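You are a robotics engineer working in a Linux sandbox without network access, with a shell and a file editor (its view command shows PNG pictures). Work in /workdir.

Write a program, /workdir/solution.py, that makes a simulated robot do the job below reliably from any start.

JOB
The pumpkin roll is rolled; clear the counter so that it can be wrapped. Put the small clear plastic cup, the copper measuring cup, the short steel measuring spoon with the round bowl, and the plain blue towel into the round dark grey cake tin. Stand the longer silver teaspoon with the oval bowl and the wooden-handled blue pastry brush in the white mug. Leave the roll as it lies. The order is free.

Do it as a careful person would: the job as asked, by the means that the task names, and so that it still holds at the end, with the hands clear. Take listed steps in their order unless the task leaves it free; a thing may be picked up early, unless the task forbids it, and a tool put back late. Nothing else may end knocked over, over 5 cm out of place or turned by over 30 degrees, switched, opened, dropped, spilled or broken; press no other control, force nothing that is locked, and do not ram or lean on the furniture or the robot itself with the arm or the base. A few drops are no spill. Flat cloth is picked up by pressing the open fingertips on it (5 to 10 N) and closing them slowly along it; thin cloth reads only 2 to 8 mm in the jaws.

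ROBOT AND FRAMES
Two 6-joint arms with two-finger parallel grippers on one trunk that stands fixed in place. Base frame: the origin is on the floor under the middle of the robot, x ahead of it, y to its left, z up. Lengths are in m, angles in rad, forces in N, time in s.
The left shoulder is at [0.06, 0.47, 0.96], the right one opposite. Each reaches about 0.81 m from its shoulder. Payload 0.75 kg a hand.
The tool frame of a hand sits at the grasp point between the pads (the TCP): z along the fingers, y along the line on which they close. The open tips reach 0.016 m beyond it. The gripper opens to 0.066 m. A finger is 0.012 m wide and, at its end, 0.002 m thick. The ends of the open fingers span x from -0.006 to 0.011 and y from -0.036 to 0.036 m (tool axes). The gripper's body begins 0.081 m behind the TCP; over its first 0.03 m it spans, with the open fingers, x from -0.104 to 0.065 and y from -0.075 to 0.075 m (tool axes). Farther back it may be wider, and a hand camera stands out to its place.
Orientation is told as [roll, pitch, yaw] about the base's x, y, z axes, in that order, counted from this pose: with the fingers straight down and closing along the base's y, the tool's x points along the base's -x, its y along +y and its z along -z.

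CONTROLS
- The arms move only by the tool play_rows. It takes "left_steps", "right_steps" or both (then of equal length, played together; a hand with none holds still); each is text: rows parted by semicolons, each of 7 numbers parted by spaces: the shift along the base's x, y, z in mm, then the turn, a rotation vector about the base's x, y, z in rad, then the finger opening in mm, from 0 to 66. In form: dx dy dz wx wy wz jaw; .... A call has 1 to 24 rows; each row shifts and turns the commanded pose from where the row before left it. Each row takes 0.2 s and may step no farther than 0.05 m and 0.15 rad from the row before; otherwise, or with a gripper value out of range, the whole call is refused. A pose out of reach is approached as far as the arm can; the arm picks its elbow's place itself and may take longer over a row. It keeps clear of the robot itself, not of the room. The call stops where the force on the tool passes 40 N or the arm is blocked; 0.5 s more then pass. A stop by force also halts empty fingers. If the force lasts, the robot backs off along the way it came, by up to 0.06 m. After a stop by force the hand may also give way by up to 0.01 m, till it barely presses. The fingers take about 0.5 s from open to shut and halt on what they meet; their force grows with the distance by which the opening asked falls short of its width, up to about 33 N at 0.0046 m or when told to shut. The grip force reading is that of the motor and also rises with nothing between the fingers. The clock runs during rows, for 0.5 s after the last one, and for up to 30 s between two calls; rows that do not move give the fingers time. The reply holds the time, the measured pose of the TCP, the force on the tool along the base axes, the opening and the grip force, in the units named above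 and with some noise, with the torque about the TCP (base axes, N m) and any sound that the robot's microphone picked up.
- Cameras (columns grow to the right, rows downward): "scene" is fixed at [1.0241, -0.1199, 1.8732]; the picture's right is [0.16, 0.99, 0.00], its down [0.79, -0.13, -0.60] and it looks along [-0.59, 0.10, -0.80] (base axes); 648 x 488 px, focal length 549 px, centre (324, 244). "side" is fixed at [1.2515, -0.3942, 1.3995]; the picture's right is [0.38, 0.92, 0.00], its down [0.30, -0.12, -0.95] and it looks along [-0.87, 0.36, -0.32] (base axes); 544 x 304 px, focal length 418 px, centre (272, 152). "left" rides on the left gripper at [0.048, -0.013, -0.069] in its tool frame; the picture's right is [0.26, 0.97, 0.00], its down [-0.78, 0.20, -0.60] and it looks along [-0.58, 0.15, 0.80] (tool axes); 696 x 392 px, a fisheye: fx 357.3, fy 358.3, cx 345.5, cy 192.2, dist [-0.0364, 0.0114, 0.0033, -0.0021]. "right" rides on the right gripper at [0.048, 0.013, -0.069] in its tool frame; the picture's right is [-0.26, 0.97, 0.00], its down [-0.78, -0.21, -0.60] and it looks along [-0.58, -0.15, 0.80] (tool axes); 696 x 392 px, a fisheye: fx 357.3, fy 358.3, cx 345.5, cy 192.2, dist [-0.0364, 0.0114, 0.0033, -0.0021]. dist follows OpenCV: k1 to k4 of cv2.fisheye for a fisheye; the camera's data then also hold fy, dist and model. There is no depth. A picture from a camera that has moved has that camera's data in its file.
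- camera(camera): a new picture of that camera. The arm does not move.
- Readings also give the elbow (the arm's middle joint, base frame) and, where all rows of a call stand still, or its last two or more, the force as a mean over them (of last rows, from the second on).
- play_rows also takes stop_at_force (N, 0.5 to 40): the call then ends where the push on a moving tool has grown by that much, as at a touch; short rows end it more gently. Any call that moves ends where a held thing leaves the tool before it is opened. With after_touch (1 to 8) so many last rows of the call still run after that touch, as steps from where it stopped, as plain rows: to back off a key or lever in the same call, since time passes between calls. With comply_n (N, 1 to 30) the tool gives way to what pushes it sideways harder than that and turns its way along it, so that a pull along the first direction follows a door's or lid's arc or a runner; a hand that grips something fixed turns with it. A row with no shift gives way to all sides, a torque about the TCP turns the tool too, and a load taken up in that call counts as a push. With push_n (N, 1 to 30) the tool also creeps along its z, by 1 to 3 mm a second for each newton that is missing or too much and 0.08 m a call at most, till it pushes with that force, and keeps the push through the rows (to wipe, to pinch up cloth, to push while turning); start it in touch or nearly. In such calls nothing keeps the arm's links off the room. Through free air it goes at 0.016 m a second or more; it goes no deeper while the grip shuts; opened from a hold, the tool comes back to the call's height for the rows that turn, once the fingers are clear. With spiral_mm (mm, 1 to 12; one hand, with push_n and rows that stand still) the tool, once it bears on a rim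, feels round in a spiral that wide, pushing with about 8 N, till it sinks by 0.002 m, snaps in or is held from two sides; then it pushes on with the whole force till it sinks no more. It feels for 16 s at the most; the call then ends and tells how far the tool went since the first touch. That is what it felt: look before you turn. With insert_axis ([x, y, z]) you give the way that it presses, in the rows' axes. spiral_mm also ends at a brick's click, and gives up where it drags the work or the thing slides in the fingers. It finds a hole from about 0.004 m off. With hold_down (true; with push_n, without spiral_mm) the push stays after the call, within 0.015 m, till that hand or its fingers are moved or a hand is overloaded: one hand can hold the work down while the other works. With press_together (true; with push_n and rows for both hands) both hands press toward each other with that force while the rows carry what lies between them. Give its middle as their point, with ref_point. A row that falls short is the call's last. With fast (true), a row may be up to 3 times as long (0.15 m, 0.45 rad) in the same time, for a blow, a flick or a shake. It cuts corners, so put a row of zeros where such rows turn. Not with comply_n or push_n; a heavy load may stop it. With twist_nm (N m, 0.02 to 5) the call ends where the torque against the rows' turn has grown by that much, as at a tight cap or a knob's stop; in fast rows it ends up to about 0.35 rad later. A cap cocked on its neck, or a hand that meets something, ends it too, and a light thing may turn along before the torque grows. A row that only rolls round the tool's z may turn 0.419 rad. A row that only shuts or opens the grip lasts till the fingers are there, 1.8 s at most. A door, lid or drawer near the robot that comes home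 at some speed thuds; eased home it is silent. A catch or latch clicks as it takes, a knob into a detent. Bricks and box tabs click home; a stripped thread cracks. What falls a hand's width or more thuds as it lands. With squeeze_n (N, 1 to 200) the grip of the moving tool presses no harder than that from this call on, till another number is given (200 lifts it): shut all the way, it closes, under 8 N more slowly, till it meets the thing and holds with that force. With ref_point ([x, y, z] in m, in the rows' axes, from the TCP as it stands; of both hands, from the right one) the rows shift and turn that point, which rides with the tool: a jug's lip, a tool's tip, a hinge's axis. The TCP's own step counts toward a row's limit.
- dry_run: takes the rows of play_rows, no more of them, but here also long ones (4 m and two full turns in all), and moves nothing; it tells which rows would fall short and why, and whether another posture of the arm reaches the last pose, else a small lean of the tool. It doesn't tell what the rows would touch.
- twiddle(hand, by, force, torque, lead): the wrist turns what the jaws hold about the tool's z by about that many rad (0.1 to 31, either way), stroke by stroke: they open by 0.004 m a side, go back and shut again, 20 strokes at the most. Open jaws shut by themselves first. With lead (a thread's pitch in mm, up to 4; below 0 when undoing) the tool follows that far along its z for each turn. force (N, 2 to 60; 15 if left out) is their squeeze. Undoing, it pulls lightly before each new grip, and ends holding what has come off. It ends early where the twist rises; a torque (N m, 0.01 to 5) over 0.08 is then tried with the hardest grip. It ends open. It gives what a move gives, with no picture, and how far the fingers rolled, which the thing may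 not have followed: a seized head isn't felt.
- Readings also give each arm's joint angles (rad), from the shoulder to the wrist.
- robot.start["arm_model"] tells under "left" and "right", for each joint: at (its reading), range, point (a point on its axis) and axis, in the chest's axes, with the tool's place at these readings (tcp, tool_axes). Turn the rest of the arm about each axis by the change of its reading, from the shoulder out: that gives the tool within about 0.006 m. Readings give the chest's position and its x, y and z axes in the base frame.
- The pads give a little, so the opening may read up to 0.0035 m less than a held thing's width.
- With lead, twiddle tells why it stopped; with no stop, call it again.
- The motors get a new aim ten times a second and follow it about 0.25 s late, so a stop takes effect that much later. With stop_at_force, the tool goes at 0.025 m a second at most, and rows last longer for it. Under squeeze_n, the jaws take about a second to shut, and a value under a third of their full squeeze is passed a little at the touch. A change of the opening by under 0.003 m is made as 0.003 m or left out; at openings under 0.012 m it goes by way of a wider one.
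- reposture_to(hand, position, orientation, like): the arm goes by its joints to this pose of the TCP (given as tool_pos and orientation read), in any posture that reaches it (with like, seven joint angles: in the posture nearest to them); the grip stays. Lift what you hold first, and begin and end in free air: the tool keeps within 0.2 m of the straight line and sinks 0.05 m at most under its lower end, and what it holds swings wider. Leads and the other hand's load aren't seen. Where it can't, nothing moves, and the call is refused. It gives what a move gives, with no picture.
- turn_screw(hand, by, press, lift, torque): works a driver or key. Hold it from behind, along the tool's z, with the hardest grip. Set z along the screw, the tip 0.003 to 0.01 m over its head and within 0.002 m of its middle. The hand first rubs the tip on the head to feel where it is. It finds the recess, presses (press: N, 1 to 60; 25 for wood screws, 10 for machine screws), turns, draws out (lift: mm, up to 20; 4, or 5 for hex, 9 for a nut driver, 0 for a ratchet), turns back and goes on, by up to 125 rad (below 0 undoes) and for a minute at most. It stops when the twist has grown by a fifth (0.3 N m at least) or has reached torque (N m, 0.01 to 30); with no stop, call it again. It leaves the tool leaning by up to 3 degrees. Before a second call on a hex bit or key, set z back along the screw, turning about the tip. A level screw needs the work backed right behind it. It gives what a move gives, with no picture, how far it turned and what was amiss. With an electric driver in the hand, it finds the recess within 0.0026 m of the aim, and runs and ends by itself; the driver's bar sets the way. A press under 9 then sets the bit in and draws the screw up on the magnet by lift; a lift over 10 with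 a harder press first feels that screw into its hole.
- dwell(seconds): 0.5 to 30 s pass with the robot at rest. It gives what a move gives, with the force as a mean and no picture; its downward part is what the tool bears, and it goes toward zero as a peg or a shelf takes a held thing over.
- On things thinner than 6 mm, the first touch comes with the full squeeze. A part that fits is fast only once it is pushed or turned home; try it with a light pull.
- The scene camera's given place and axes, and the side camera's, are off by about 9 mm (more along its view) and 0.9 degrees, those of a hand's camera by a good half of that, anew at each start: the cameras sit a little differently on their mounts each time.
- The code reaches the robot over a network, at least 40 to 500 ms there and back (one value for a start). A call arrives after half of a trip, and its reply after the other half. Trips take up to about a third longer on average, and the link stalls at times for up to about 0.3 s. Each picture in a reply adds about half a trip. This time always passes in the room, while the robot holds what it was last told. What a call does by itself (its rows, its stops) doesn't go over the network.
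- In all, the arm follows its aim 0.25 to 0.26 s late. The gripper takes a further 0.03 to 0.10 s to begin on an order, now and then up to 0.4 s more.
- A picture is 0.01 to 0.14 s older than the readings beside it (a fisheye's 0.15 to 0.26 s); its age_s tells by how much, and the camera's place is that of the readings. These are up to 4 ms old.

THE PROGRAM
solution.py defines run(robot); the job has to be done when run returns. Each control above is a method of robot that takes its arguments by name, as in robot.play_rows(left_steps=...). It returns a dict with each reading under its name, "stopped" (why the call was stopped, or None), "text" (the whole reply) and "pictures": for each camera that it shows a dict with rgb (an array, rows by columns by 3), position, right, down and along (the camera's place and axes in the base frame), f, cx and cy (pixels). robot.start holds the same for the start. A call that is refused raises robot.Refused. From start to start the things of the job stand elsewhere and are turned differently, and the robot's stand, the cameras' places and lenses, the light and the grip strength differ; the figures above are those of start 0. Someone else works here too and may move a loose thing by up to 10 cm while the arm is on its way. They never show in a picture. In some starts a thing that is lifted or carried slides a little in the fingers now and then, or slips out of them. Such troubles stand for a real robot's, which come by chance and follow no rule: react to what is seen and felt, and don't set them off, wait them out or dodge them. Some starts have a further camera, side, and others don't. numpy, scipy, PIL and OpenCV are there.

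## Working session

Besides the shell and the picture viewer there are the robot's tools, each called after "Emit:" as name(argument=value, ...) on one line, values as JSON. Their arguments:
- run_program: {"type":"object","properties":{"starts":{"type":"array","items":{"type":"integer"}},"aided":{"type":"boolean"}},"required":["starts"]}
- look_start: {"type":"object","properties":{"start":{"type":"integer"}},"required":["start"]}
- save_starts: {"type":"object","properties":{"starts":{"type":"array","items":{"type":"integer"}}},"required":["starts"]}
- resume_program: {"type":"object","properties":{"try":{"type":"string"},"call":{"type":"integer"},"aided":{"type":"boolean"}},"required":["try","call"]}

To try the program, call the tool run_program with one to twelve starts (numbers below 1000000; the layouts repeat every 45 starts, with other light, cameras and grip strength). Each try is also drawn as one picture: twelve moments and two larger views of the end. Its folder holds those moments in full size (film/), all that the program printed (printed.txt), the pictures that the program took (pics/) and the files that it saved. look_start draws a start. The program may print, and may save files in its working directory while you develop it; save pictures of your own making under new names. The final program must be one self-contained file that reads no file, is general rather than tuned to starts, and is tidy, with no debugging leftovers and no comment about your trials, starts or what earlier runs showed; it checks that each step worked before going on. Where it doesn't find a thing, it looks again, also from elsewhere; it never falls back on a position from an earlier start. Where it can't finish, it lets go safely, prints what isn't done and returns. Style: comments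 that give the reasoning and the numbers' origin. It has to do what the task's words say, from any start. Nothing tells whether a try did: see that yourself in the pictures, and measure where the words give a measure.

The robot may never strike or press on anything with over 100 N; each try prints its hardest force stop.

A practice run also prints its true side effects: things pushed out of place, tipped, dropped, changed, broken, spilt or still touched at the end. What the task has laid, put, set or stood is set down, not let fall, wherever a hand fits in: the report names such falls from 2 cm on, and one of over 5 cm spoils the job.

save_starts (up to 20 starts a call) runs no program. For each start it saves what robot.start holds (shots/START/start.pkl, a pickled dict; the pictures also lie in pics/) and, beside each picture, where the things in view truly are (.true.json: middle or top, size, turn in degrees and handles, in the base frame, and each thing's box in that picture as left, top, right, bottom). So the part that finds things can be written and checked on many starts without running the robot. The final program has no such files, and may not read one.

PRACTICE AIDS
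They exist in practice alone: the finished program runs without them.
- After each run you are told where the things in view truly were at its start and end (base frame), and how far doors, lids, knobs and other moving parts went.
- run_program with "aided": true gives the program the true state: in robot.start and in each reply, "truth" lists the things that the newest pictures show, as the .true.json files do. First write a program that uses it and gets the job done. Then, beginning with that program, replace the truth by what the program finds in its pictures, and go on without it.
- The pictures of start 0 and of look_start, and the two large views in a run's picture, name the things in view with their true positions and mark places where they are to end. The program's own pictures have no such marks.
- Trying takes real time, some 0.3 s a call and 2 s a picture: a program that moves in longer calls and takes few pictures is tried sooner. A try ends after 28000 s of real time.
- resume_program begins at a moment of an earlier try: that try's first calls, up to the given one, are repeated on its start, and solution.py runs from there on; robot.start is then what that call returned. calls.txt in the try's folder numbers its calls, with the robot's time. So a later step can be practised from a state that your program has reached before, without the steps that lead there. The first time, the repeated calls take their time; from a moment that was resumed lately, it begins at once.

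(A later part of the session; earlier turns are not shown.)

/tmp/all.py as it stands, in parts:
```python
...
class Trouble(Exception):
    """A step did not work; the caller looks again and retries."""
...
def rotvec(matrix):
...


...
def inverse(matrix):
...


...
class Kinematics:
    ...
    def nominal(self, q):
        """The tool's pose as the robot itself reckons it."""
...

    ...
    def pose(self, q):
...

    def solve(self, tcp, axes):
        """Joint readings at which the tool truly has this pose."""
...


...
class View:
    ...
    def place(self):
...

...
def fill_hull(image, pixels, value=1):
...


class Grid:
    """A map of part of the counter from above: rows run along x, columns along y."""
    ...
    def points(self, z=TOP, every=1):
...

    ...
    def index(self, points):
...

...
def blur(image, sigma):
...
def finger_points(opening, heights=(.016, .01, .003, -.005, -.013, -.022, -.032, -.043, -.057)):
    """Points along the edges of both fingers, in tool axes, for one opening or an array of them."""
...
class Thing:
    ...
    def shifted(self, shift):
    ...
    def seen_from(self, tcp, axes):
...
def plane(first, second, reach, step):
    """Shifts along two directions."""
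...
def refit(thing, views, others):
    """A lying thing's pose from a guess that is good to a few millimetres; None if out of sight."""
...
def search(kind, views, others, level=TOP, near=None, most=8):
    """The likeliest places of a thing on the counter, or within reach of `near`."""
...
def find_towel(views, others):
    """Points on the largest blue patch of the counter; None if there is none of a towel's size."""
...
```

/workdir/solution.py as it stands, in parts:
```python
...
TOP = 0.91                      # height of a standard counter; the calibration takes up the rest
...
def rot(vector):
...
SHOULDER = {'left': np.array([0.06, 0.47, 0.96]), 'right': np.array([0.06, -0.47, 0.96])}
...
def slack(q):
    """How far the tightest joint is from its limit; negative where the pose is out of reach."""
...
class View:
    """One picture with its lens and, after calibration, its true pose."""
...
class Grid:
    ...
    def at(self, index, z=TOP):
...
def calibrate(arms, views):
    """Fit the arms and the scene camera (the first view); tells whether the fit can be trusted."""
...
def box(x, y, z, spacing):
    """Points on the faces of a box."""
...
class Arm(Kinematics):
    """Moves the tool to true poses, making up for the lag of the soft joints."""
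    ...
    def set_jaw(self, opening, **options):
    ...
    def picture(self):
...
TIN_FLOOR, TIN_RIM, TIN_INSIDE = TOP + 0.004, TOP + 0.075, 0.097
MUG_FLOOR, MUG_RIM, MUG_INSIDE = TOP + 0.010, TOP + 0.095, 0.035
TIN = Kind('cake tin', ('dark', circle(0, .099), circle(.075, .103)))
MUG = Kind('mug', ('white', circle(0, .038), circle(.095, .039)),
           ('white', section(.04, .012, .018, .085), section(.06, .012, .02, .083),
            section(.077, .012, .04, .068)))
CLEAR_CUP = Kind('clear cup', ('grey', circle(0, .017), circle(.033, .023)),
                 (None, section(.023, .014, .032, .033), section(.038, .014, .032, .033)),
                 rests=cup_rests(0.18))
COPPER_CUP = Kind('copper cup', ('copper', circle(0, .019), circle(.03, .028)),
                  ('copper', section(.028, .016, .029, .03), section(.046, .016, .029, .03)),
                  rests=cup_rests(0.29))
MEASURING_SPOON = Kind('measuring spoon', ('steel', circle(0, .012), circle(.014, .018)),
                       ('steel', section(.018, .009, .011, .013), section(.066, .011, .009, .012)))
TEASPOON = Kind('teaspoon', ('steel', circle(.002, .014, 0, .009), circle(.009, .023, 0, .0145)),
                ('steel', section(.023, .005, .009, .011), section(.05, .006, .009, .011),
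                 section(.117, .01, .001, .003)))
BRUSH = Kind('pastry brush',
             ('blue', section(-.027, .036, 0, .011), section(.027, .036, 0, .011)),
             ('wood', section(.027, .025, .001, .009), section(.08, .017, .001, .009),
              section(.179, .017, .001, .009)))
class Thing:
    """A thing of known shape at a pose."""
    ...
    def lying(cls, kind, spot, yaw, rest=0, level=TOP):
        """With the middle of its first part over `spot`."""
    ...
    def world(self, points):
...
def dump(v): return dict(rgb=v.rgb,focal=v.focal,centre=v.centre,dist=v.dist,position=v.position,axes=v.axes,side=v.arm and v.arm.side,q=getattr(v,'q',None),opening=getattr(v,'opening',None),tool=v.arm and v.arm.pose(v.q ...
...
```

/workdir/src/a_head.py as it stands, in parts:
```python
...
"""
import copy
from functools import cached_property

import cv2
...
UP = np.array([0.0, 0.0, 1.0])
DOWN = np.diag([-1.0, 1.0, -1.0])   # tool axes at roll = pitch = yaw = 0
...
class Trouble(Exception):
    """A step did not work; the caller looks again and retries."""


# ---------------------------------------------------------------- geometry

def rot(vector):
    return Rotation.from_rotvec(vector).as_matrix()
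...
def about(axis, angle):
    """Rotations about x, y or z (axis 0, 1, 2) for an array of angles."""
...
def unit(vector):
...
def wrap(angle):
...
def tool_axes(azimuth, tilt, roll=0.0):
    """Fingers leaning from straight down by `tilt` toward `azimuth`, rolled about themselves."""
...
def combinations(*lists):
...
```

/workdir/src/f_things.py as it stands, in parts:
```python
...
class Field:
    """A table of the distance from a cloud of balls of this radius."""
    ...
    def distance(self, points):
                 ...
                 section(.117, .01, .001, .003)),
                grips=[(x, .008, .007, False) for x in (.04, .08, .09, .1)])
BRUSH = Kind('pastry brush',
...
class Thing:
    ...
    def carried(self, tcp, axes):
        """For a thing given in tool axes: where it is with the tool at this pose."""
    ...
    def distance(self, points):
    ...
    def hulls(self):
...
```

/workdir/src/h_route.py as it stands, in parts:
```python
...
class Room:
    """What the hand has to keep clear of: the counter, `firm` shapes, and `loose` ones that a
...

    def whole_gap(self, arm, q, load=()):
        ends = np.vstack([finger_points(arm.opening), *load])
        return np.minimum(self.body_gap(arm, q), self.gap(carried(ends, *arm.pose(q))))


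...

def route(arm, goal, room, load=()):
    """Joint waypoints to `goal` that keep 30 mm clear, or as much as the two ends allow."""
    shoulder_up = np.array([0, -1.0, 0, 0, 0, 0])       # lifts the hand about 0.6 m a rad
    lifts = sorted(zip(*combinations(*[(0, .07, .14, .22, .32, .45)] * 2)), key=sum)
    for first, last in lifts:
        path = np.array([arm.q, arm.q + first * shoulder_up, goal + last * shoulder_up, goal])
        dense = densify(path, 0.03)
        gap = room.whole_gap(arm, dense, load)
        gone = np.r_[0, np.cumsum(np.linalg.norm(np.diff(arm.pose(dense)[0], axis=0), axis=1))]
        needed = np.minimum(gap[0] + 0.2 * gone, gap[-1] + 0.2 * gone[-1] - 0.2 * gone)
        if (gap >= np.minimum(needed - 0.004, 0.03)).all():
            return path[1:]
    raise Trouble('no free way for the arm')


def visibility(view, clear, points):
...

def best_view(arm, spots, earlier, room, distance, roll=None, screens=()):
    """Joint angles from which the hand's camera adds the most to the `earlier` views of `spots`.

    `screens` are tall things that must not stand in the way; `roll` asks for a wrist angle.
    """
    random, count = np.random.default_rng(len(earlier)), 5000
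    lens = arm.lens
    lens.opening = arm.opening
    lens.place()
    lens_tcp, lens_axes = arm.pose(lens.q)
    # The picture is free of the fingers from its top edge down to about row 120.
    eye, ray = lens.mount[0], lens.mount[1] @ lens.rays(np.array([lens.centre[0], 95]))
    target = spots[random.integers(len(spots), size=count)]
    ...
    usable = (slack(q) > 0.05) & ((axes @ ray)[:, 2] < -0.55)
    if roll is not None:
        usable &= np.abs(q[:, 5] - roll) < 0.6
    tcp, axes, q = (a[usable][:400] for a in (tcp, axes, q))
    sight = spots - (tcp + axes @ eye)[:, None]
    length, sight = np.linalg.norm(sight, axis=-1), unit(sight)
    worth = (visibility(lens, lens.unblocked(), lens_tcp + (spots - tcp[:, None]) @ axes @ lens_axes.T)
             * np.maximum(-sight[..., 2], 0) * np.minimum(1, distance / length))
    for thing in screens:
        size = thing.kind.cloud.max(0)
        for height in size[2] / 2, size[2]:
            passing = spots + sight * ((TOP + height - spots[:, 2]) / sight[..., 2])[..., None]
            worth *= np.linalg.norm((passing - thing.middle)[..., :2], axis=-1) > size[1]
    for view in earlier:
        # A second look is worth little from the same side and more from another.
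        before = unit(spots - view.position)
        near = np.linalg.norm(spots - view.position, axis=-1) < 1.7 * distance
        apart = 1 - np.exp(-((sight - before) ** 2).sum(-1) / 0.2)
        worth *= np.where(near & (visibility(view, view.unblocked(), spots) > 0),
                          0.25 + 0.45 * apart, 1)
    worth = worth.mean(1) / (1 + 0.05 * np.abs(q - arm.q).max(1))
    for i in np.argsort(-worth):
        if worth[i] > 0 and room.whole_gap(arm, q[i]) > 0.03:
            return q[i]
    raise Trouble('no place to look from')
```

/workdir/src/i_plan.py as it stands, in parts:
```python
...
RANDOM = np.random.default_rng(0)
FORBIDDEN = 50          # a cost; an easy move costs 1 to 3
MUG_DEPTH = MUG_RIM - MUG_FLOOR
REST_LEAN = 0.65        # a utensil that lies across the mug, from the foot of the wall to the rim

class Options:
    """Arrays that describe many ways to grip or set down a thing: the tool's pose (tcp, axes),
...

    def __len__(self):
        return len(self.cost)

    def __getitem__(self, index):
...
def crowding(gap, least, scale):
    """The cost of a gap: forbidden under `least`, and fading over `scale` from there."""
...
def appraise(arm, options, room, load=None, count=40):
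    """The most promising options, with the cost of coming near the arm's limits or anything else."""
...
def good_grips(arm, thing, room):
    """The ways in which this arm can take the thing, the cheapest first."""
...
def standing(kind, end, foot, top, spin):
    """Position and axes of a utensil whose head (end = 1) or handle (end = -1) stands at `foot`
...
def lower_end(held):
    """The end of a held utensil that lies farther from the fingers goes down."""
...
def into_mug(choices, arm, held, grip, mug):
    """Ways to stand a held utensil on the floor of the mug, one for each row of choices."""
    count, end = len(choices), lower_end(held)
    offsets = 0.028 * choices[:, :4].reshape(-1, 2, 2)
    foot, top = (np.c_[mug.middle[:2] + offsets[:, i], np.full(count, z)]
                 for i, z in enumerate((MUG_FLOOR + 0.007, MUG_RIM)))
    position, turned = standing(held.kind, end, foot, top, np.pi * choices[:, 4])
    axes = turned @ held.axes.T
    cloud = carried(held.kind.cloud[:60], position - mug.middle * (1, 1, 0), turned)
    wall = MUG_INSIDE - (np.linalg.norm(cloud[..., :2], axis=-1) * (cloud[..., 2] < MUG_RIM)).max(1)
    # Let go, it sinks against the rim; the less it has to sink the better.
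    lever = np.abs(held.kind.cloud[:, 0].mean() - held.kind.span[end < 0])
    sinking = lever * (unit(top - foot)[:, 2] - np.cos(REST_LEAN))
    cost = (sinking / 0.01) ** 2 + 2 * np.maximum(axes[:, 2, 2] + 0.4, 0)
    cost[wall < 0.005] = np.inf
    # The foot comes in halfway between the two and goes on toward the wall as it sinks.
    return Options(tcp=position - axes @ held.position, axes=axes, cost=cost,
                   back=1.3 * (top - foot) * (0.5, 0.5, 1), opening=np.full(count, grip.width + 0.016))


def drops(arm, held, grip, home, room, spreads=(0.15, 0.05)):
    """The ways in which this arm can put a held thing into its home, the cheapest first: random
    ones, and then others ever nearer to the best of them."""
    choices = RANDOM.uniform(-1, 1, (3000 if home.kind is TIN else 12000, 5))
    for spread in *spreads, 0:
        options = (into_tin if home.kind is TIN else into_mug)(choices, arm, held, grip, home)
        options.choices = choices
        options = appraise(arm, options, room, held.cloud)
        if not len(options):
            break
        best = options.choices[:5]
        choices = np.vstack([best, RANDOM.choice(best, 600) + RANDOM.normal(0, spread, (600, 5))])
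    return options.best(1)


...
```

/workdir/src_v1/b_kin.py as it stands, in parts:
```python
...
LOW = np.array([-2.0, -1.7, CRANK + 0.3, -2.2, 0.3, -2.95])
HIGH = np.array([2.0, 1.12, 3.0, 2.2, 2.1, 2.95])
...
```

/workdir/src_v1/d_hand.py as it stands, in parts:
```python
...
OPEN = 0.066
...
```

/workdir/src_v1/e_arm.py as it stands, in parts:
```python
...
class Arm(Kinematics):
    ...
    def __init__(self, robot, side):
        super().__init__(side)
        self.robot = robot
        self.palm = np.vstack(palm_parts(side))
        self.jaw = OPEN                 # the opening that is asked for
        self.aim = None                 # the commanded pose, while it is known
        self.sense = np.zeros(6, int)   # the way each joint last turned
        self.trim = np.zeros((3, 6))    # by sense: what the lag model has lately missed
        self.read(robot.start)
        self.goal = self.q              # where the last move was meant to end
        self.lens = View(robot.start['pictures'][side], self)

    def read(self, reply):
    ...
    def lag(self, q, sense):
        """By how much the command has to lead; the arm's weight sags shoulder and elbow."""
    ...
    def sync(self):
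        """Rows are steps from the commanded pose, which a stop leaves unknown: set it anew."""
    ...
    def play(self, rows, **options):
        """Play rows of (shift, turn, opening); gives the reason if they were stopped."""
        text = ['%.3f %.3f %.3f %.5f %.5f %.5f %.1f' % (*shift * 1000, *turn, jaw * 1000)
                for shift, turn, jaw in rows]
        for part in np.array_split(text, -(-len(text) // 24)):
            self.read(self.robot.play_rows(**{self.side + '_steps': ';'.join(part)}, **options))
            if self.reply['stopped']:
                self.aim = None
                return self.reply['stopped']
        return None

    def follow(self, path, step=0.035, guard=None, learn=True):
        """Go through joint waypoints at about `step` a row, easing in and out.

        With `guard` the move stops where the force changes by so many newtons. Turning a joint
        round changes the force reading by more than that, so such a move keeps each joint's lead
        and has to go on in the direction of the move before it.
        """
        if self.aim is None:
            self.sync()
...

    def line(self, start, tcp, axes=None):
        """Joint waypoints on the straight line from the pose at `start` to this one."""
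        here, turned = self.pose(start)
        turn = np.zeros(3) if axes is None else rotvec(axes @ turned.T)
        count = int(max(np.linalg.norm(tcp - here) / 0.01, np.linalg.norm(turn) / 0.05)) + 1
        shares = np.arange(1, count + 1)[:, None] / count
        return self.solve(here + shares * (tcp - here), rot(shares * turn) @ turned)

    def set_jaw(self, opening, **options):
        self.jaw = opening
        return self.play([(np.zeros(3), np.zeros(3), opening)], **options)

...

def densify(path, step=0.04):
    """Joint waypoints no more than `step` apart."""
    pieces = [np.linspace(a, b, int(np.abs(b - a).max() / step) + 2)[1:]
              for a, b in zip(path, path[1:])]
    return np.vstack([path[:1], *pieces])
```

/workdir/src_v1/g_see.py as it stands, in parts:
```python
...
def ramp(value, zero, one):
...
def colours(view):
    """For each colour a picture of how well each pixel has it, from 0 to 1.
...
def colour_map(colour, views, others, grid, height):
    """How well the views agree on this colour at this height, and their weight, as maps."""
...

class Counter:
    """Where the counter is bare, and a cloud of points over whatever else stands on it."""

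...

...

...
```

```bash
cd /workdir && python - <<'E'
def sub(f,a,b,n=1):
    s=open(f).read(); assert a in s,(f,a); open(f,'w').write(s.replace(a,b,n))
# ---- arm
sub('src/e_arm.py','''        self.jaw = OPEN                 # the opening that is asked for
''','''        self.jaw = OPEN                 # the opening that is asked for
        self.held = None                # the thing in the fingers, in tool axes
        self.parked = False
''')
s=open('src/e_arm.py').read()
a=s.index('    def follow(self'); b=s.index('    def line(self')
s=s[:a]+'''    def follow(self, path, step=0.035, learn=True):
        """Go through joint waypoints at about `step` a row, easing in and out. Without `learn`
        the move may end in touch."""
        if self.aim is None:
            self.sync()
        path = densify(np.vstack([self.q, path]))
        tcp, axes = self.nominal(path)
        effort = np.maximum(np.linalg.norm(np.diff(tcp, axis=0), axis=1), np.linalg.norm(
            rotvec(axes[1:] @ inverse(axes[:-1])), axis=1) * 0.27)     # 0.13 rad count as 35 mm
        effort = np.r_[0, np.cumsum(effort + 1e-9)]
        speeds = np.r_[0.5, np.ones(int(effort[-1] / step)), 0.6, 0.2]
        rows, turned, run = [], path[0].copy(), np.zeros(6)
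        for mark in np.cumsum(speeds) / speeds.sum() * effort[-1]:
            q = np.array([np.interp(mark, effort, joint) for joint in path.T])
            moving = np.abs(q - turned) > 0.0016        # one count of the encoders
            sense = np.where(moving, np.sign(q - turned), self.sense).astype(int)
            run = np.where(sense == self.sense, run, 0) + moving * np.abs(q - turned)
            turned[moving], self.sense = q[moving], sense
            aim = self.nominal(q + self.lag(q, sense))
            shift, turn = aim[0] - self.aim[0], rotvec(aim[1] @ self.aim[1].T)
            parts = int(max(np.linalg.norm(shift) / 0.049, np.linalg.norm(turn) / 0.148)) + 1
            rows += [(shift / parts, turn / parts, self.jaw)] * parts
            self.aim = aim
        self.goal, self.parked = path[-1], False
        self.play(rows)
        if learn:
            # Joints that were well under way show their true lag.
            missed = np.clip(self.goal - self.q, -0.01, 0.01) * (run > 0.012)
            self.trim[self.sense, range(6)] += 0.6 * missed
            self.trim = np.clip(self.trim, -0.015, 0.015)

    def slide(self, tcp, axes=None, step=0.012, learn=True):
        """Go in a straight line; gives how far the tool ended from this place."""
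        here, turned = self.pose(self.q)
        turn = np.zeros(3) if axes is None else rotvec(axes @ turned.T)
        count = int(max(np.linalg.norm(tcp - here) / 0.01, np.linalg.norm(turn) / 0.05)) + 1
        shares = np.arange(1, count + 1)[:, None] / count
        path = self.solve(here + shares * (tcp - here), rot(shares * turn) @ turned)
        self.follow(np.clip(path, LOW - 0.05, HIGH + 0.05), step, learn)
        return self.pose(self.q)[0] - tcp

'''+s[s.index('    def set_jaw'):]
s=s.replace('''        """Play rows of (shift, turn, opening); gives the reason if they were stopped."""''','''        """Play rows of (shift, turn, opening)."""''')
s=s.replace('''                return self.reply['stopped']
        return None
''','''                raise Trouble('the %s arm stopped: %s' % (self.side, self.reply['stopped']))
''')
s=s.replace('''        return self.play([(np.zeros(3), np.zeros(3), opening)], **options)''','''        self.play([(np.zeros(3), np.zeros(3), opening)], **options)''')
s=s.replace('''

def densify''','''
    def field(self):
        links = [np.linspace(link[:8], link[8:], 20).reshape(-1, 3) for link in self.hulls()[:3]]
        hand = np.vstack([self.palm, finger_points(self.opening)])
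        return Field(np.vstack([*links, carried(hand, *self.pose(self.q))]), 0.01, 0.015)


def densify''')
open('src/e_arm.py','w').write(s)
# ---- best view
s=open('src/h_route.py').read()
s=s.replace('''def best_view(arm, spots, earlier, room, distance, roll=None, screens=()):
    """Joint angles from which the hand's camera adds the most to the `earlier` views of `spots`.

    `screens` are tall things that must not stand in the way; `roll` asks for a wrist angle.
    """''','''def best_view(arm, spots, earlier, room, distance, roll=None):
    """Joint angles from which the hand's camera adds the most to the `earlier` views of `spots`.
    `roll` asks for a wrist angle."""''')
a=s.index('    for thing in screens:'); b=s.index('    for view in earlier:')
s=s[:a]+s[b:]
a=s.index("    worth = worth.mean(1) / (1 + 0.05")
s=s[:a]+'''    worth /= 1 + 0.05 * np.abs(q - arm.q).max(1, keepdims=True)
    order = np.argsort(-worth.mean(1))
    order = order[room.whole_gap(arm, q[order], arm.load) > 0.03][:3000 // len(spots)]
    # Nothing may stand in the line of sight.
    lines = spots[:, None] + sight[order][:, :, None] * np.arange(0.025, distance, 0.01)[:, None]
    worth = (worth[order] * ramp(room.distance(lines).min(-1), 0.003, 0.012)).mean(1)
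    if not worth.any():
        raise Trouble('no place to look from')
    return q[order[worth.argmax()]]
'''
s=s.replace('def route(arm, goal, room, load=()):','def route(arm, goal, room):').replace('room.whole_gap(arm, dense, load)','room.whole_gap(arm, dense)').replace('q[order], arm.load)','q[order])')
s=s.replace('''    def whole_gap(self, arm, q, load=()):
        ends = np.vstack([finger_points(arm.opening), *load])
''','''    def whole_gap(self, arm, q):
        ends = np.vstack([finger_points(arm.opening), *([arm.held.cloud[:60]] if arm.held else [])])
''')
open('src/h_route.py','w').write(s)
# ---- counter
s=open('src/g_see.py').read()
a=s.index('class Counter:')
s=s[:a]+'''COUNTER = Grid((0.2, -0.9), (1.0, 1.0), 0.008)


def bare_counter(views):
    return colour_map('bare', views, (), COUNTER, TOP)[0] > 0.6


def clutter(views, known):
    """A field around whatever stands on the counter besides these clouds: all space above it
    through which no camera sees bare counter."""
    masks = [view.clear & (blur(view.colours['bare'], 2) > 0.7) for view in views]
    ours = np.zeros(COUNTER.shape, np.uint8)
    for cloud in known:
        fill_hull(ours, COUNTER.index(cloud)[:, ::-1])
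    ours, bare = cv2.dilate(ours, np.ones((5, 5))) > 0, bare_counter(views)
    # What is not bare before the counter's edge is the floor; the edge is within easy reach.
    taken = np.uint8(~(bare | ours) & ((np.cumsum(bare, 0) > 1) | (COUNTER.points()[..., 0] > 0.55)))
    layers = []
    for z in TOP + np.arange(0.01, 0.4, 0.015):
        free = np.any([visibility(view, mask, COUNTER.points(z)) for view, mask in zip(views, masks)], 0)
        # Anything under 24 mm across is a groove, a hole or a speck.
        taken = cv2.morphologyEx(taken & ~free, cv2.MORPH_OPEN, np.ones((3, 3)))
        layers.append(COUNTER.at(np.argwhere(taken), z))
    return Field(np.vstack(layers), COUNTER.cell, 0.004)
'''
open('src/g_see.py','w').write(s)
sub('src/f_things.py',"grips=[(x, .008, .007, False) for x in (.04, .08, .09, .1)])","grips=[(x, .008, .007, False) for x in (.04, .08, .09, .1)])")
E
sed -n 95,135p src/h_route.py; cat runs/012_start1/printed.txt | head; ls runs/012_start1 runs/012_start1/pics | head -30; head -5 runs/012_start1/calls.txt | cut -c1-200; tail -2 runs/012_start1/calls.txt | cut -c1-200
```

```text
                          0.25 + 0.45 * apart, 1)
    worth /= 1 + 0.05 * np.abs(q - arm.q).max(1, keepdims=True)
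    order = np.argsort(-worth.mean(1))
    order = order[room.whole_gap(arm, q[order]) > 0.03][:3000 // len(spots)]
    # Nothing may stand in the line of sight.
    lines = spots[:, None] + sight[order][:, :, None] * np.arange(0.025, distance, 0.01)[:, None]
    worth = (worth[order] * ramp(room.distance(lines).min(-1), 0.003, 0.012)).mean(1)
    if not worth.any():
        raise Trouble('no place to look from')
    return q[order[worth.argmax()]]
runs/012_start1:
calls.txt
data.pkl
film
film.png
out.txt
pics
printed.txt
solution.py

runs/012_start1/pics:
000_left.json
000_left.png
000_right.json
000_right.png
000_scene.json
000_scene.png
000_side.json
000_side.png
006_scene.json
006_scene.png
009_left.json
009_left.png
014_left.json
014_left.png
018_left.json
018_left.png
022_left.json
022_left.png
026_left.json
1 1.0 s reposture_to
2 3.9 s play_rows
3 5.0 s reposture_to
4 7.0 s play_rows
5 7.4 s camera
137 271.1 s camera
138 271.8 s camera
```

```bash
cd /workdir && python - <<'E'
def sub(f,a,b,n=1):
    s=open(f).read(); assert a in s,(f,a); open(f,'w').write(s.replace(a,b,n))
s=open('src/i_plan.py').read()
a=s.index('def drops(')
s=s[:a]+'''def drops(arm, held, grip, home, room, spreads=(0.15, 0.05), like=None):
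    """The cheapest way in which this arm can put a held thing into its home, or None. Random ones
    are tried, or those near `like`, and then others ever nearer to the best of them."""
    choices = RANDOM.uniform(-1, 1, (3000 if home.kind is TIN else 12000, 5))
    if like is not None:
        choices = np.vstack([like.choices, like.choices + RANDOM.normal(0, 0.1, (600, 5)), choices])
    for spread in *spreads, 0:
        options = (into_tin if home.kind is TIN else into_mug)(choices, arm, held, grip, home)
        options.choices = choices
        options = appraise(arm, options, room, held.cloud)
        if not len(options):
            return None
        best = options.choices[:5]
        choices = np.vstack([best, RANDOM.choice(best, 600) + RANDOM.normal(0, spread, (600, 5))])
    return options[0] if options.cost[0] < FORBIDDEN else None


def direct_plan(arms, thing, home, room, tries=8):
    """The cheapest way to take the thing straight to its home: (cost, arm, grip, drop)."""
    best = np.inf, None, None, None
    for arm in arms:
        if np.linalg.norm(home.middle - SHOULDER[arm.side]) > 0.83:     # beyond the fingertips
            continue
        options = good_grips(arm, thing, room)
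        if home.kind is MUG:
            # The fingers stay above the rim, so 0.1 m of the utensil have to lie below them.
            along = (options.point - thing.position) @ thing.axes[:, 0]
            options = options[np.abs(along[:, None] - thing.kind.span).max(1) > 0.1]
        for _ in range(tries):
            if not len(options) or options.cost[0] + 2 > best[0]:
                break
            grip = options[0]
            drop = drops(arm, thing.seen_from(grip.tcp, grip.axes), grip, home, room, [0.12])
            if drop is not None and grip.cost + drop.cost < best[0]:
                best = grip.cost + drop.cost, arm, grip, drop
            # The next one to be tried has to differ in place or direction.
            options = options[(np.linalg.norm(options.point - grip.point, axis=1) > 0.025)
                              | (np.linalg.norm(options.axes - grip.axes, axis=(1, 2)) > 0.4)]
    return best


def onto_counter(options, thing, target):
    """These grips, moved along with the thing to the target."""
    turn = target.axes @ thing.axes.T
    moved = options[:]
    moved.tcp = target.position + (options.tcp - thing.position) @ turn.T + 0.002 * UP
    moved.axes, moved.back = turn @ options.axes, options.back @ turn.T
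    moved.index = np.arange(len(options))
    return moved


def free_places(thing, bare, room, count=2500):
    """Random places where the thing would lie on bare counter, 25 mm clear of everything, each
    with a cost for lying near the counter's edge."""
    inside = distance_transform_edt(np.pad(bare, 1))[1:-1, 1:-1] * COUNTER.cell
    spots = COUNTER.at(np.argwhere(inside > 0.025))
    for spot in spots[RANDOM.integers(len(spots), size=count)]:
        target = Thing.lying(thing.kind, spot, RANDOM.uniform(-np.pi, np.pi), thing.rest)
        cloud = target.cloud[:30]
        margin = map_coordinates(inside, COUNTER.index(cloud).T, order=0).min()
        if margin > 0.02 and room.distance(cloud).min() > 0.025:
            yield target, crowding(margin, 0.01, 0.015)


def relay_plan(arms, thing, home, room, bare, tries=6):
    """A way to lay the thing down where the arm nearest to its home can go on with it:
    (cost of both moves, arm, grip, place)."""
    taker = min(arms, key=lambda arm: np.linalg.norm(home.middle - SHOULDER[arm.side]))
    givers = {arm: good_grips(arm, thing, room).best(150) for arm in arms}
    best = np.inf, None, None, None
    # With the fingers straight down an arm reaches 0.58 m.
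    for target, risk in sorted(free_places(thing, bare, room), key=lambda place: place[1] + 20 * abs(
            np.linalg.norm(place[0].cloud.mean(0) - SHOULDER[taker.side]) - 0.56)):
        ways = [(way.cost[0], arm, options[way.index[0]]) for arm, options in givers.items()
                for way in [appraise(arm, onto_counter(options, thing, target), room, count=8).best(1)]
                if len(way)]
        if ways:
            cost, arm, grip = min(ways, key=lambda way: way[0])
            cost += risk + direct_plan([taker], target, home, room, 3)[0]
            if cost < best[0]:
                best = cost, arm, grip, target
            tries -= 1 if np.isfinite(cost) else 0.25
            if tries <= 0:
                break
    return best
'''
s=s.replace('''    cost[wall < 0.005] = np.inf
''','''    cost[(wall < 0.004) | (axes[:, 2, 2] > 0.05)] = np.inf
    tcp = position - axes @ held.position
    cost += crowding(slack(arm.solve(tcp - WITHDRAW * axes[..., 2], axes)), 0, 0.02)
''').replace("Options(tcp=position - axes @ held.position, axes=axes, cost=cost,","Options(tcp=tcp, axes=axes, cost=cost,")
s=s.replace('''REST_LEAN = 0.65 ''','''WITHDRAW = 0.055        # so far back the fingers are free of a handle that crosses them at a slant
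REST_LEAN = 0.65 ''')
s=s.replace('''    def __len__(self):
        return len(self.cost)
''','''    def __len__(self):
        return len(self.cost)
''')
open('src/i_plan.py','w').write(s)
E
cat > src/j_watch.py <<'E'


# ---------------------------------------------------------------- keeping track of the counter

# Here the hands hide nothing of the counter from the scene camera.
PARKING = {'left': np.array([0.30, 0.42, 1.17]), 'right': np.array([0.30, -0.40, 1.17])}
# The stretch of counter that each hand's camera surveys: its ends in x and in y.
BEAT = {'left': ((0.36, 0.70), (-0.1, 0.3)), 'right': ((0.42, 0.72), (-0.28, 0.12))}
HOME = {CLEAR_CUP: TIN, COPPER_CUP: TIN, MEASURING_SPOON: TIN, TEASPOON: MUG, BRUSH: MUG}


def sure(thing):
    """In two close views a thing scores 0.44 or more and a look-alike 0.37 at most."""
    return thing is not None and thing.score > 0.38 and thing.seen > 0.8


def spots_over(x, y, spacing=0.03):
    return np.stack(combinations(np.arange(*x, spacing), np.arange(*y, spacing), [TOP]), -1)


class Kitchen:
    """The two arms, what is known of the counter, and the ways to look at it."""

    def __init__(self, robot):
        self.robot = robot
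        self.arms = [Arm(robot, side) for side in SHOULDER]
        self.things = {}            # by kind, as last seen
        self.stowed = set()         # the kinds that are in their homes
        self.lost = set()           # those that are no longer where they were last seen
        self.towel = None           # points on it
        self.clutter = []
        self.nudge = np.zeros(6)    # of the scene camera

    def others(self, *kinds):
        return [thing for kind, thing in self.things.items() if kind not in kinds]

    def room(self, arm=None, without=None):
        """What is in the way; for the moves of a given arm that includes the other arm."""
        beside = [other.field() for other in self.arms if arm and other is not arm]
        return Room(self.clutter + beside + self.others(without, *self.stowed),
                    [self.things[kind] for kind in self.stowed if kind is not without])

    def move(self, arm, goal):
        arm.follow(route(arm, goal, self.room(arm)))

    def park(self, but=None):
        """Take the free arms out of the way."""
        for arm in self.arms:
            if arm is not but and not arm.parked and not arm.held:
                self.move(arm, arm.solve(PARKING[arm.side], DOWN))
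                arm.parked = True

    def screens(self, but=None):
        return [hull for arm in self.arms if arm is not but for hull in arm.hulls()]

    def scene(self):
        view = View(self.robot.camera(camera='scene')['pictures']['scene'], None, self.screens())
        view.nudge = self.nudge
        view.place()
        return view

    def look(self, spots, count=2, distance=0.19):
        """New views of these spots, by a free hand if one can see them, and by the scene camera."""
        def reluctance(arm):
            far = np.linalg.norm(spots.mean(0) - SHOULDER[arm.side])
            return far + 0.15 * arm.parked + 10 * bool(arm.held)

        views = []
        for arm in sorted(self.arms, key=reluctance):
            self.park(but=arm)
            with suppress(NoWay):
                while len(views) < count:
                    self.move(arm, best_view(arm, spots, views, self.room(arm), distance))
                    views.append(arm.picture(self.screens(but=arm)))
                break
        return views + [self.scene()]

    def survey(self):
        """Calibrate the arms on a round of pictures, and find everything in these."""
        self.clutter = [Field(box((0.3, 0.9), (-0.6, 0.8), (TOP, TOP + 0.09), 0.02), 0.02)]
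        self.park()
        views = [self.scene()]
        for _ in range(3):
            for arm in self.arms:
                # Different wrist angles tell the errors of the joints apart.
                for roll in 0, 1.3, 2.5, 0.6, -1.3, -2.5, -0.6:
                    earlier = [view for view in views if view.arm is arm]
                    with suppress(NoWay):
                        self.move(arm, best_view(arm, spots_over(*BEAT[arm.side]), earlier,
                                                 self.room(arm), 0.24, roll))
                        views.append(arm.picture(self.screens(but=arm)))
                self.park()
            if calibrate(self.arms, views):
                break
        else:
            raise Trouble('the cameras could not be calibrated')
        self.nudge = views[0].nudge
        views[0] = self.scene()
        # The large and the colourful first: they then cannot be taken for one of the spoons.
        for kind in TIN, MUG, BRUSH, COPPER_CUP, TEASPOON, MEASURING_SPOON, CLEAR_CUP:
            found = search(kind, views, self.others())
            if found and found[0].score > 0.25:
                self.things[kind] = found[0]
            if not found or not sure(found[0]):
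                self.lost.add(kind)
        self.towel = find_towel(views, self.others())
        known = [thing.cloud for thing in self.others()] + [self.towel] * (self.towel is not None)
        self.clutter = [clutter(views, known)]

    def note(self, thing):
        """Take down a thing's new pose; what is in it has moved along."""
        kind, before = thing.kind, self.things.get(thing.kind, thing)
        for inside in self.stowed:
            if HOME[inside] is kind:
                self.things[inside] = self.things[inside].shifted(thing.middle - before.middle)
        self.things[kind] = thing
        self.lost.discard(kind)

    def check(self, views):
        """Bring the things on the counter up to date; tells whether none of them has gone."""
        gone = set()
        for kind in set(self.things) - self.stowed - self.lost:
            thing = refit(self.things[kind], views, self.others(kind))
            if sure(thing):
                self.note(thing)
            elif thing and thing.seen > 0.2 and thing.score < 0.12:
                gone.add(kind)
        self.lost |= gone
        return not gone

    def guesses(self, kind):
        """Spots to look at for a thing: where it was, where the scene camera suspects it, and
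        then all of the counter."""
        if kind in self.things and kind not in self.lost:
            yield self.things[kind].cloud[:20]
        self.park()
        suspects = search(kind, [self.scene()], self.others(kind))[:2]
        for thing in suspects + [self.things.get(kind)] * (kind in self.things):
            yield thing.cloud[:20]
        for x, y in zip(*combinations((0.3, 0.52), (-0.35, -0.15, 0.05, 0.25))):
            yield spots_over((x, x + 0.22), (y, y + 0.2), 0.04)

    def locate(self, kind):
        """Find a thing on the counter by new, close views."""
        for spots in self.guesses(kind):
            views = self.look(spots)
            found = search(kind, views, self.others(kind, *self.lost), near=spots.mean(0), most=5)
            if found and sure(found[0]):
                self.note(found[0])
                self.check(views)
                return
        self.lost.add(kind)
        raise Trouble('the %s was not found' % kind.name)

    def catch_up(self):
        """Find whatever has been moved, for it may be in the way."""
        for kind in list(self.lost):
            try:
                self.locate(kind)
            except Trouble as trouble:
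                print(trouble)
                self.lost.discard(kind)
E
cat > src/k_job.py <<'E'


# ---------------------------------------------------------------- the job

def refit_held(arm, grip, views, others):
    """The held utensil's pose in the hand; it can only have slid and turned between the pads."""
    tcp, axes = arm.pose(arm.q)
    poses = [arm.held.carried(tcp, axes @ about(1, turn)) for turn in np.arange(-0.6, 0.61, 0.015)]
    poses.insert(0, arm.held.carried(tcp, axes))
    thing = fit(poses, plane(axes[:, 0], axes[:, 2], 0.014, 0.001), views, others, 0.001)
    return thing


class Job(Kitchen):

    def holding(self, arm, grip):
        """The pads give by up to 3.5 mm, and a tapered thing is taken a little lower or higher."""
        return max(grip.width - 0.014, 0.0015) < arm.opening < grip.width + 0.008

    def reach(self, arm, way):
        """From the hover to the end of the way; a halt on the way takes out the joints' lag."""
        arm.slide(way.tcp + 0.015 * unit(way.back), way.axes, 0.015)
        return arm.slide(way.tcp, way.axes, 0.006, learn=False)

    def take(self, arm, kind, grip):
        planned = self.things[kind]
        self.park(but=arm)
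        arm.set_jaw(grip.opening, squeeze_n=200)
        self.move(arm, grip.q[-1])
        if not self.check([arm.picture(), self.scene()]):
            raise Trouble('something was moved while the hand was on its way')
        thing = self.things[kind]
        grip.tcp = grip.tcp + thing.world((grip.point - planned.position) @ planned.axes) - grip.point
        try:
            miss = self.reach(arm, grip)
            if np.linalg.norm(miss) > 0.008:
                raise Trouble('the fingers did not get to the %s' % kind.name)
            # The fingers centre the thing between them, but they keep its place along the pads.
            along = grip.tcp + miss - grip.axes[:, 1] * (miss @ grip.axes[:, 1])
            arm.set_jaw(0, squeeze_n=kind.squeeze)
            if not self.holding(arm, grip):
                raise Trouble('the fingers missed the %s' % kind.name)
        except Trouble:
            arm.set_jaw(grip.opening)
            arm.slide(grip.tcp + grip.back, grip.axes)
            raise
        arm.held = self.things.pop(kind).seen_from(along, grip.axes)
        arm.slide(grip.tcp + grip.back, grip.axes)

    def let_go(self, arm, opening):
        """Open the fingers; gives the thing as it then is."""
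        thing, arm.held = arm.held.carried(*arm.pose(arm.q)), None
        self.things[thing.kind] = thing
        arm.set_jaw(opening)
        return thing

    def lay_down(self, arm, grip, thing, target):
        options = Options(**{name: np.array([value]) for name, value in vars(grip).items()})
        way = appraise(arm, onto_counter(options, thing, target), self.room())[0]
        self.move(arm, way.q[-1])
        if not self.check([self.scene()]):
            raise Trouble('something was moved while the hand was on its way')
        self.reach(arm, way)
        self.let_go(arm, grip.opening)
        self.things[thing.kind] = target
        arm.slide(way.tcp + way.back, way.axes)

    def plan_drop(self, arm, grip, like):
        home = self.things[HOME[arm.held.kind]]
        drop = drops(arm, arm.held, grip, home, self.room(), like=like)
        if drop is None:
            raise Trouble('no way into the %s with this grip' % home.kind.name)
        return drop

    def put_in_tin(self, arm, grip, drop):
        kind = arm.held.kind
        drop = self.plan_drop(arm, grip, drop)
        self.move(arm, drop.q[-1])
        if not self.check([self.scene()]):
            raise Trouble('something was moved while the hand was on its way')
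        self.reach(arm, drop)
        if not self.holding(arm, grip):
            raise Trouble('the %s has slipped' % kind.name)
        thing = self.let_go(arm, drop.opening)
        self.stowed.add(kind)
        arm.slide(drop.tcp + drop.back, drop.axes, 0.015)
        arm.set_jaw(OPEN)
        views = self.look(thing.cloud[:20])
        found = search(kind, views, self.others(kind, TIN), TIN_FLOOR, thing.middle)

    def put_in_mug(self, arm, grip, drop):
        kind = arm.held.kind
        drop = self.plan_drop(arm, grip, drop)
        self.move(arm, drop.q[-1])
        thing = arm.held.carried(*arm.pose(arm.q))
        views = self.look(np.vstack([thing.cloud[:20], self.things[MUG].cloud[:6]]))
        seen = refit_held(arm, grip, views, self.others())
        if seen.score > 0.3:
            arm.held = seen.seen_from(*arm.pose(arm.q))
        if not self.check(views):
            raise Trouble('something was moved while the hand was on its way')
        self.park()
        drop = self.plan_drop(arm, grip, drop)
        self.move(arm, drop.q[-1])
        self.reach(arm, drop)
        thing = self.let_go(arm, drop.opening)
        self.stowed.add(kind)
        mug, end = self.things[MUG], lower_end(thing.seen_from(drop.tcp, drop.axes))
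        lean = unit(thing.axes[:, 0] * end * (1, 1, 0))
        axis = mug.middle * (1, 1, 0)
        self.things[kind] = Thing(kind, *standing(kind, end, axis - 0.03 * lean + UP * MUG_FLOOR,
                                                  axis + 0.031 * lean + UP * MUG_RIM, np.arctan2(lean[1], lean[0])))
        arm.slide(drop.tcp - WITHDRAW * drop.axes[:, 2], drop.axes, 0.008)
        arm.set_jaw(OPEN)
        views = self.look(self.things[kind].cloud[:20])

    def stow(self, kind):
        """Take a thing to its home, or to a place from which the way there is easier."""
        self.locate(kind)
        self.catch_up()
        thing, home, room = self.things[kind], self.things[HOME[kind]], self.room(without=kind)
        cost, arm, grip, drop = direct_plan(self.arms, thing, home, room)
        if cost > 8:
            self.park()
            relay = relay_plan(self.arms, thing, home, room, bare_counter([self.scene()]))
            if relay[0] + 1 < cost:
                _, arm, grip, target = relay
                self.take(arm, kind, grip)
                return self.lay_down(arm, grip, thing, target)
        if arm is None:
            raise Trouble('no way to take the %s to the %s' % (kind.name, home.kind.name))
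        self.take(arm, kind, grip)
        (self.put_in_tin if home.kind is TIN else self.put_in_mug)(arm, grip, drop)

    def recover(self):
        for arm in self.arms:
            if arm.held:
                kind = arm.held.kind
                thing = self.let_go(arm, OPEN)
                self.things[kind] = Thing.lying(kind, thing.middle, 0)
                self.lost.add(kind)
            arm.set_jaw(OPEN)

    def stow_towel(self):
        views = self.look(self.towel[::len(self.towel) // 30], 1, 0.24)
        towel = find_towel(views, self.others(*self.stowed))
        centre = towel.mean(0)
        long_side = np.linalg.svd(towel - centre, full_matrices=False)[2][0]
        arm, tin = self.arms[0], self.things[TIN]
        yaw = wrap(2 * np.arctan2(-long_side[0], long_side[1])) / 2
        axes = tool_axes(yaw, 0)
        self.move(arm, arm.solve(centre + 0.08 * UP, axes))
        arm.slide(centre + 0.026 * UP, axes)
        still = np.zeros(3), np.zeros(3)
        arm.play([(*still, OPEN)] * 8, push_n=7, squeeze_n=200)
        arm.play([(*still, jaw) for jaw in np.r_[OPEN, np.linspace(OPEN, 0, 17), 0, 0, 0, 0]], push_n=7)
        arm.jaw, arm.aim = 0, None
        arm.slide(centre + 0.2 * UP, tool_axes(yaw, 0.2), 0.02)
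        axis = tin.middle * (1, 1, 0)
        arm.slide(axis + UP * (TOP + 0.2), tool_axes(yaw, 0.2), 0.02)
        arm.slide(axis + UP * (TOP + 0.065), axes, 0.015, learn=False)
        arm.set_jaw(0.04)
        arm.slide(axis + UP * (TOP + 0.17), axes, 0.02)
        arm.set_jaw(OPEN)
        self.look(spots_over(*(axis[:2, None] + (-0.1, 0.1))) + 0.05 * UP)

    def work(self):
        self.survey()
        for kind in HOME:
            for _ in range(3):
                if kind not in self.stowed:
                    try:
                        self.stow(kind)
                    except Trouble as trouble:
                        print(trouble)
                        self.recover()
        self.stow_towel()
        self.park()


def run(robot):
    Job(robot).work()
E
python - <<'E'
def sub(f,a,b,n=1):
    s=open(f).read(); assert a in s,(f,a); open(f,'w').write(s.replace(a,b,n))
sub('/workdir/src/a_head.py','import copy\n','import copy\nfrom contextlib import suppress\n')
sub('/workdir/src/a_head.py','''looks again and retries."""
''','''looks again and retries."""


class NoWay(Trouble):
    """Nothing has moved, for no fitting move was found."""
''')
sub('/workdir/src/h_route.py',"raise Trouble(","raise NoWay(",9)
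E
cat > exp/dbg.py <<'E'


# ================= development logging (not part of the final program)
import pickle, time, sys, traceback, builtins
np.set_printoptions(precision=1, suppress=True, linewidth=220)
_out = open('out.txt', 'w'); _S = dict(t=0, n=0, truth={}, pics=0, job=None); _D = []
_NAMES = {'clear cup': 'small clear cup', 'copper cup': 'copper measuring cup', 'measuring spoon': 'steel measuring spoon'}
def L(*a): builtins.print('[%3d %4.0fs]' % (_S['n'], _S['t']), *a, file=_out, flush=True)
def print(*a): L('PRINT', *a); builtins.print(*a)
class _Robot:
    def __init__(s, r): s.r = r; s.start = r.start; s.Refused = r.Refused; s.note(r.start)
    def note(s, r):
        _S['t'] = r.get('time', _S['t'])
        for t in r.get('truth', []): _S['truth'][t['name']] = dict(t, n=_S['n'])
        if r.get('stopped'): L('STOPPED', r['stopped'], r['text'][:300].replace('\n', ' '))
        for k in r:
            if 'sound' in k or 'hear' in k: L('SOUND', r[k])
    def __getattr__(s, k):
        def f(**a):
            r = getattr(s.r, k)(**a); _S['n'] += 1; s.note(r); return r
        return f
def _d(v): return dict(rgb=v.rgb, focal=v.focal, centre=v.centre, dist=v.dist, position=v.position, axes=v.axes, side=v.arm and v.arm.side, clear=v.clear, n=getattr(v, 'n', 0))
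def _t(t): return None if t is None else dict({k: x for k, x in vars(t).items() if k != 'kind'}, kind=t.kind.name)
def _dump(tag, views, **k):
    j = _S['job']; _D.append(dict(tag=tag, n=_S['n'], views=[_d(v) for v in views], things={k.name: _t(t) for k, t in j.things.items()}, stowed=[k.name for k in j.stowed], truth=dict(_S['truth']),
        arms={a.side: dict(pose=a.pose(a.q), opening=a.opening, held=_t(a.held), hulls=a.hulls()) for a in j.arms}, **k))
def _s(t):
    if t is None: return 'None'
    o = '%s %s' % (t.kind.name, t.middle * 1000)
    if hasattr(t, 'yaw'): o += ' yaw %d rest %d' % (np.degrees(t.yaw), t.rest)
    if hasattr(t, 'score'): o += ' sc %.2f seen %.2f' % (t.score, t.seen)
    return o
def _truth(kind):
    t = _S['truth'].get(_NAMES.get(kind.name, kind.name))
    return '' if not t else 'TRUE@%d %s %s' % (t['n'], np.array(t['centre']) * 1000, {k: x for k, x in t.items() if k in ('yaw', 'top_z', 'tilt', 'tilt_deg')})
def _wrap(owner, name, after=None, before=None):
    f = getattr(owner, name) if owner else globals()[name]
    def g(*a, **k):
        if before: before(*a, **k)
        t0 = time.process_time(); r = f(*a, **k); _S['dt'] = time.process_time() - t0
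        if after: after(r, *a, **k)
        return r
    if owner: setattr(owner, name, g)
    else: globals()[name] = g
def _g(g): return 'tilt %d cost %.1f open %d' % (np.degrees(np.arccos(-g.axes[2, 2])), g.cost, g.opening * 1000)
_wrap(View, '__init__', lambda r, v, *a: setattr(v, 'n', _S['n']))
_wrap(None, 'calibrate', lambda r, arms, v: L('calibrate', r, len(v), '%.0fs' % _S['dt']))
_wrap(None, 'search', lambda r, kind, v, *a, **k: L('  search', len(v), '|'.join(_s(t) for t in r[:1]), ['%.2f' % t.score for t in r[1:3]], _truth(kind), '%.0fs' % _S['dt']))
_wrap(Kitchen, 'look', lambda r, *a, **k: _dump('look', r))
_wrap(Kitchen, 'locate', None, lambda s, kind: L('locate', kind.name))
_wrap(Job, 'stow', None, lambda s, kind: (_S.update(depth=0), L('=== stow', kind.name)))
def _chk(s, views):
    L('  check', len(views), ' '.join('%s:%s' % (k.name[:5], 'x' if t is None else '%.2f/%.2f/%.0f' % (t.score, t.seen, 1000 * np.linalg.norm(t.middle - s.things[k].middle))) for k in s.things if k not in s.stowed and k not in s.lost for t in [refit(s.things[k], views, s.others(k))]))
    if len(views) < 3: _dump('check', views)
_wrap(Kitchen, 'check', None, _chk)
_wrap(None, 'relay_plan', lambda r, *a: L('relay %.1f' % r[0], r[1] and (r[1].side, _g(r[2]), _s(r[3])), '%.0fs' % _S['dt']), lambda *a: _S.update(depth=1))
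_wrap(None, 'direct_plan', lambda r, arms, th, *a: _S.get('depth') or L('direct %.1f' % r[0], r[1] and (r[1].side, _g(r[2]), 'x %.3f' % ((r[2].point - th.position) @ th.axes[:, 0]), 'drop', _g(r[3])), '%.0fs' % _S['dt']))
_wrap(Job, 'plan_drop', lambda r, s, arm, *a: L('  drop', _g(r), r.tcp * 1000, 'lean %d end %d' % (np.degrees(np.arccos(abs((r.axes @ arm.held.axes)[2, 0]))), lower_end(arm.held))))
_wrap(Job, 'reach', lambda r, s, arm, way: (L('  reach miss', r * 1000, 'turn', np.degrees(rotvec(arm.pose(arm.q)[1] @ way.axes.T)), 'F', np.array(arm.reply[arm.side + '_force'])), _S.get('snap') and _dump('reach', [s.scene(), arm.picture()])))
_wrap(Job, 'holding', lambda r, s, arm, grip: L('  holding', r, 'opening %.1f of %.1f grip %.1f' % (arm.opening * 1000, grip.width * 1000, arm.reply[arm.side + '_grasp_force'])))
_wrap(Job, 'take', lambda r, s, arm, *a: (L('  lifted opening %.1f' % (arm.opening * 1000)), _S.get('snap') and _dump('lifted', [s.scene(), arm.picture()])))
def _rh(r, arm, grip, views, others):
    h = r.seen_from(*arm.pose(arm.q)); L('  in hand', _s(r), 'shift', (h.position - arm.held.position) * 1000, 'turn', np.degrees(rotvec(h.axes @ arm.held.axes.T)), _truth(r.kind), '%.0fs' % _S['dt'])
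_wrap(None, 'refit_held', _rh)
def run(robot):
    _S['snap'] = True
    job = _S['job'] = Job(_Robot(robot))
    try: job.work()
    except Exception: L(traceback.format_exc()); print('CRASH')
    L('done cpu %.0f' % time.process_time())
    pickle.dump(_D, open('data.pkl', 'wb'))
E
cat > build.sh <<'E'
#!/bin/sh
cd /workdir; if [ "$1" = final ]; then cat src/[a-z]_*.py > solution.py; else cat src/[a-z]_*.py exp/dbg.py > solution.py; fi
python -m py_compile solution.py && (python -m pyflakes solution.py 2>/dev/null; wc -l solution.py)
E
chmod +x build.sh; ./build.sh
```

```text
1702 solution.py
```

Emit:
run_program(starts=[0], aided=true)

```text
start 0: the program ran to its end; ended at 2268 s after 1292 calls; force stops 0; side effects: none; picture: runs/013_start0/film.png
truly, at the start (base frame, m): small clear cup middle [0.595, 0.117, 0.936], turned 132.0 degrees; cake tin middle [0.505, 0.3, 0.947], turned 90.0 degrees; copper measuring cup middle [0.618, 0.079, 0.925], turned 78.0 degrees; steel measuring spoon middle [0.5, 0.134, 0.917], turned 90.0 degrees; plain tea towel middle [0.519, 0.51, 0.912], its own corners [[0.621, 0.429, 0.91], [0.622, 0.435, 0.912], [0.614, 0.433, 0.914], [0.612, 0.431, 0.916]], 26% lying open; teaspoon middle [0.4, 0.08, 0.917], turned -180.0 degrees; mug middle [0.61, -0.032, 0.957], turned -171.0 degrees; pastry brush middle [0.43, 0.01, 0.916], turned 180.0 degrees; dial middle [0.56, -0.31, 0.958], turned to 0.0 degrees (shut 0.0, open 355.0); kitchen timer middle [0.56, -0.31, 0.927], turned 100.0 degrees; stand mixer speed dial middle [0.625, -0.667, 1.198], turned to 0.0 degrees (shut 0.0, open 120.0); kitchen scale middle [0.64, -0.46, 0.919], turned 90.0 degrees; left sink cover middle [0.62, 0.307,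 0.903], turned 90.0 degrees
truly, at the end (base frame, m): small clear cup middle [0.568, 0.278, 0.931], turned -106.0 degrees; cake tin middle [0.505, 0.3, 0.947], turned 90.0 degrees; copper measuring cup middle [0.501, 0.345, 0.929], turned -150.0 degrees; steel measuring spoon middle [0.486, 0.135, 0.913], turned 81.0 degrees; plain tea towel middle [0.518, 0.299, 0.936], its own corners [[0.486, 0.231, 0.915], [0.551, 0.22, 0.914], [0.545, 0.214, 0.915], [0.542, 0.212, 0.916]], 10% lying open; teaspoon middle [0.557, -0.109, 0.983], turned 93.0 degrees; mug middle [0.551, -0.091, 0.957], turned -169.0 degrees; pastry brush middle [0.43, 0.01, 0.916], turned 180.0 degrees; dial middle [0.56, -0.31, 0.958], turned to 0.0 degrees (shut 0.0, open 355.0); kitchen timer middle [0.56, -0.31, 0.927], turned 100.0 degrees; pumpkin roll middle [0.53, 0.681, 0.945]; stand mixer speed dial middle [0.625, -0.667, 1.198], turned to 0.0 degrees (shut 0.0, open 120.0); kitchen scale middle [0.64, -0.46, 0.919], turned 90.0 degrees; left sink cover middle [0.62, 0.307, 0.903], turned 90.0 degrees; right sink cover middle [0.62, 0.603, 0.903], turned 90.0 degrees
truly, parts that move: dial turns from 0 (shut) to 355 (open) degrees: 0 at the start, 0 to 0 on the way, 0 at the end; stand mixer speed dial turns from 0 (shut) to 120 (open) degrees: 0 at the start, 0 to 0 on the way, 0 at the end; kitchen scale tare button slides from 0 (shut) to 2 (open) mm: -0 at the start, -0 to -0 on the way, -0 at the end; stand mixer head turns from 0 (shut) to 50 (open) degrees: -0 at the start, -0 to -0 on the way, -0 at the end; stand mixer beater turns from 0 (shut) to 180 (open) degrees: 0 at the start, 0 to 0 on the way, 0 at the end
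the left arm stopped: stopped in row 4 (left hand): the held thing left the tool; the commanded pose is now the measured one
the left arm stopped: stopped in row 1 (left hand): the held thing left the tool; the commanded pose is now the measured one
the measuring spoon was not found
the measuring spoon was not found
the measuring spoon was not found
something was moved while the hand was on its way
the teaspoon was not found
the teaspoon was not found
the teaspoon was not found
the measuring spoon was not found
something was moved while the hand was on its way
the teaspoon was not found
the measuring spoon was not found
something was moved while the hand was on its way
the teaspoon was not found
the measuring spoon was not found
something was moved while the hand was on its way
```

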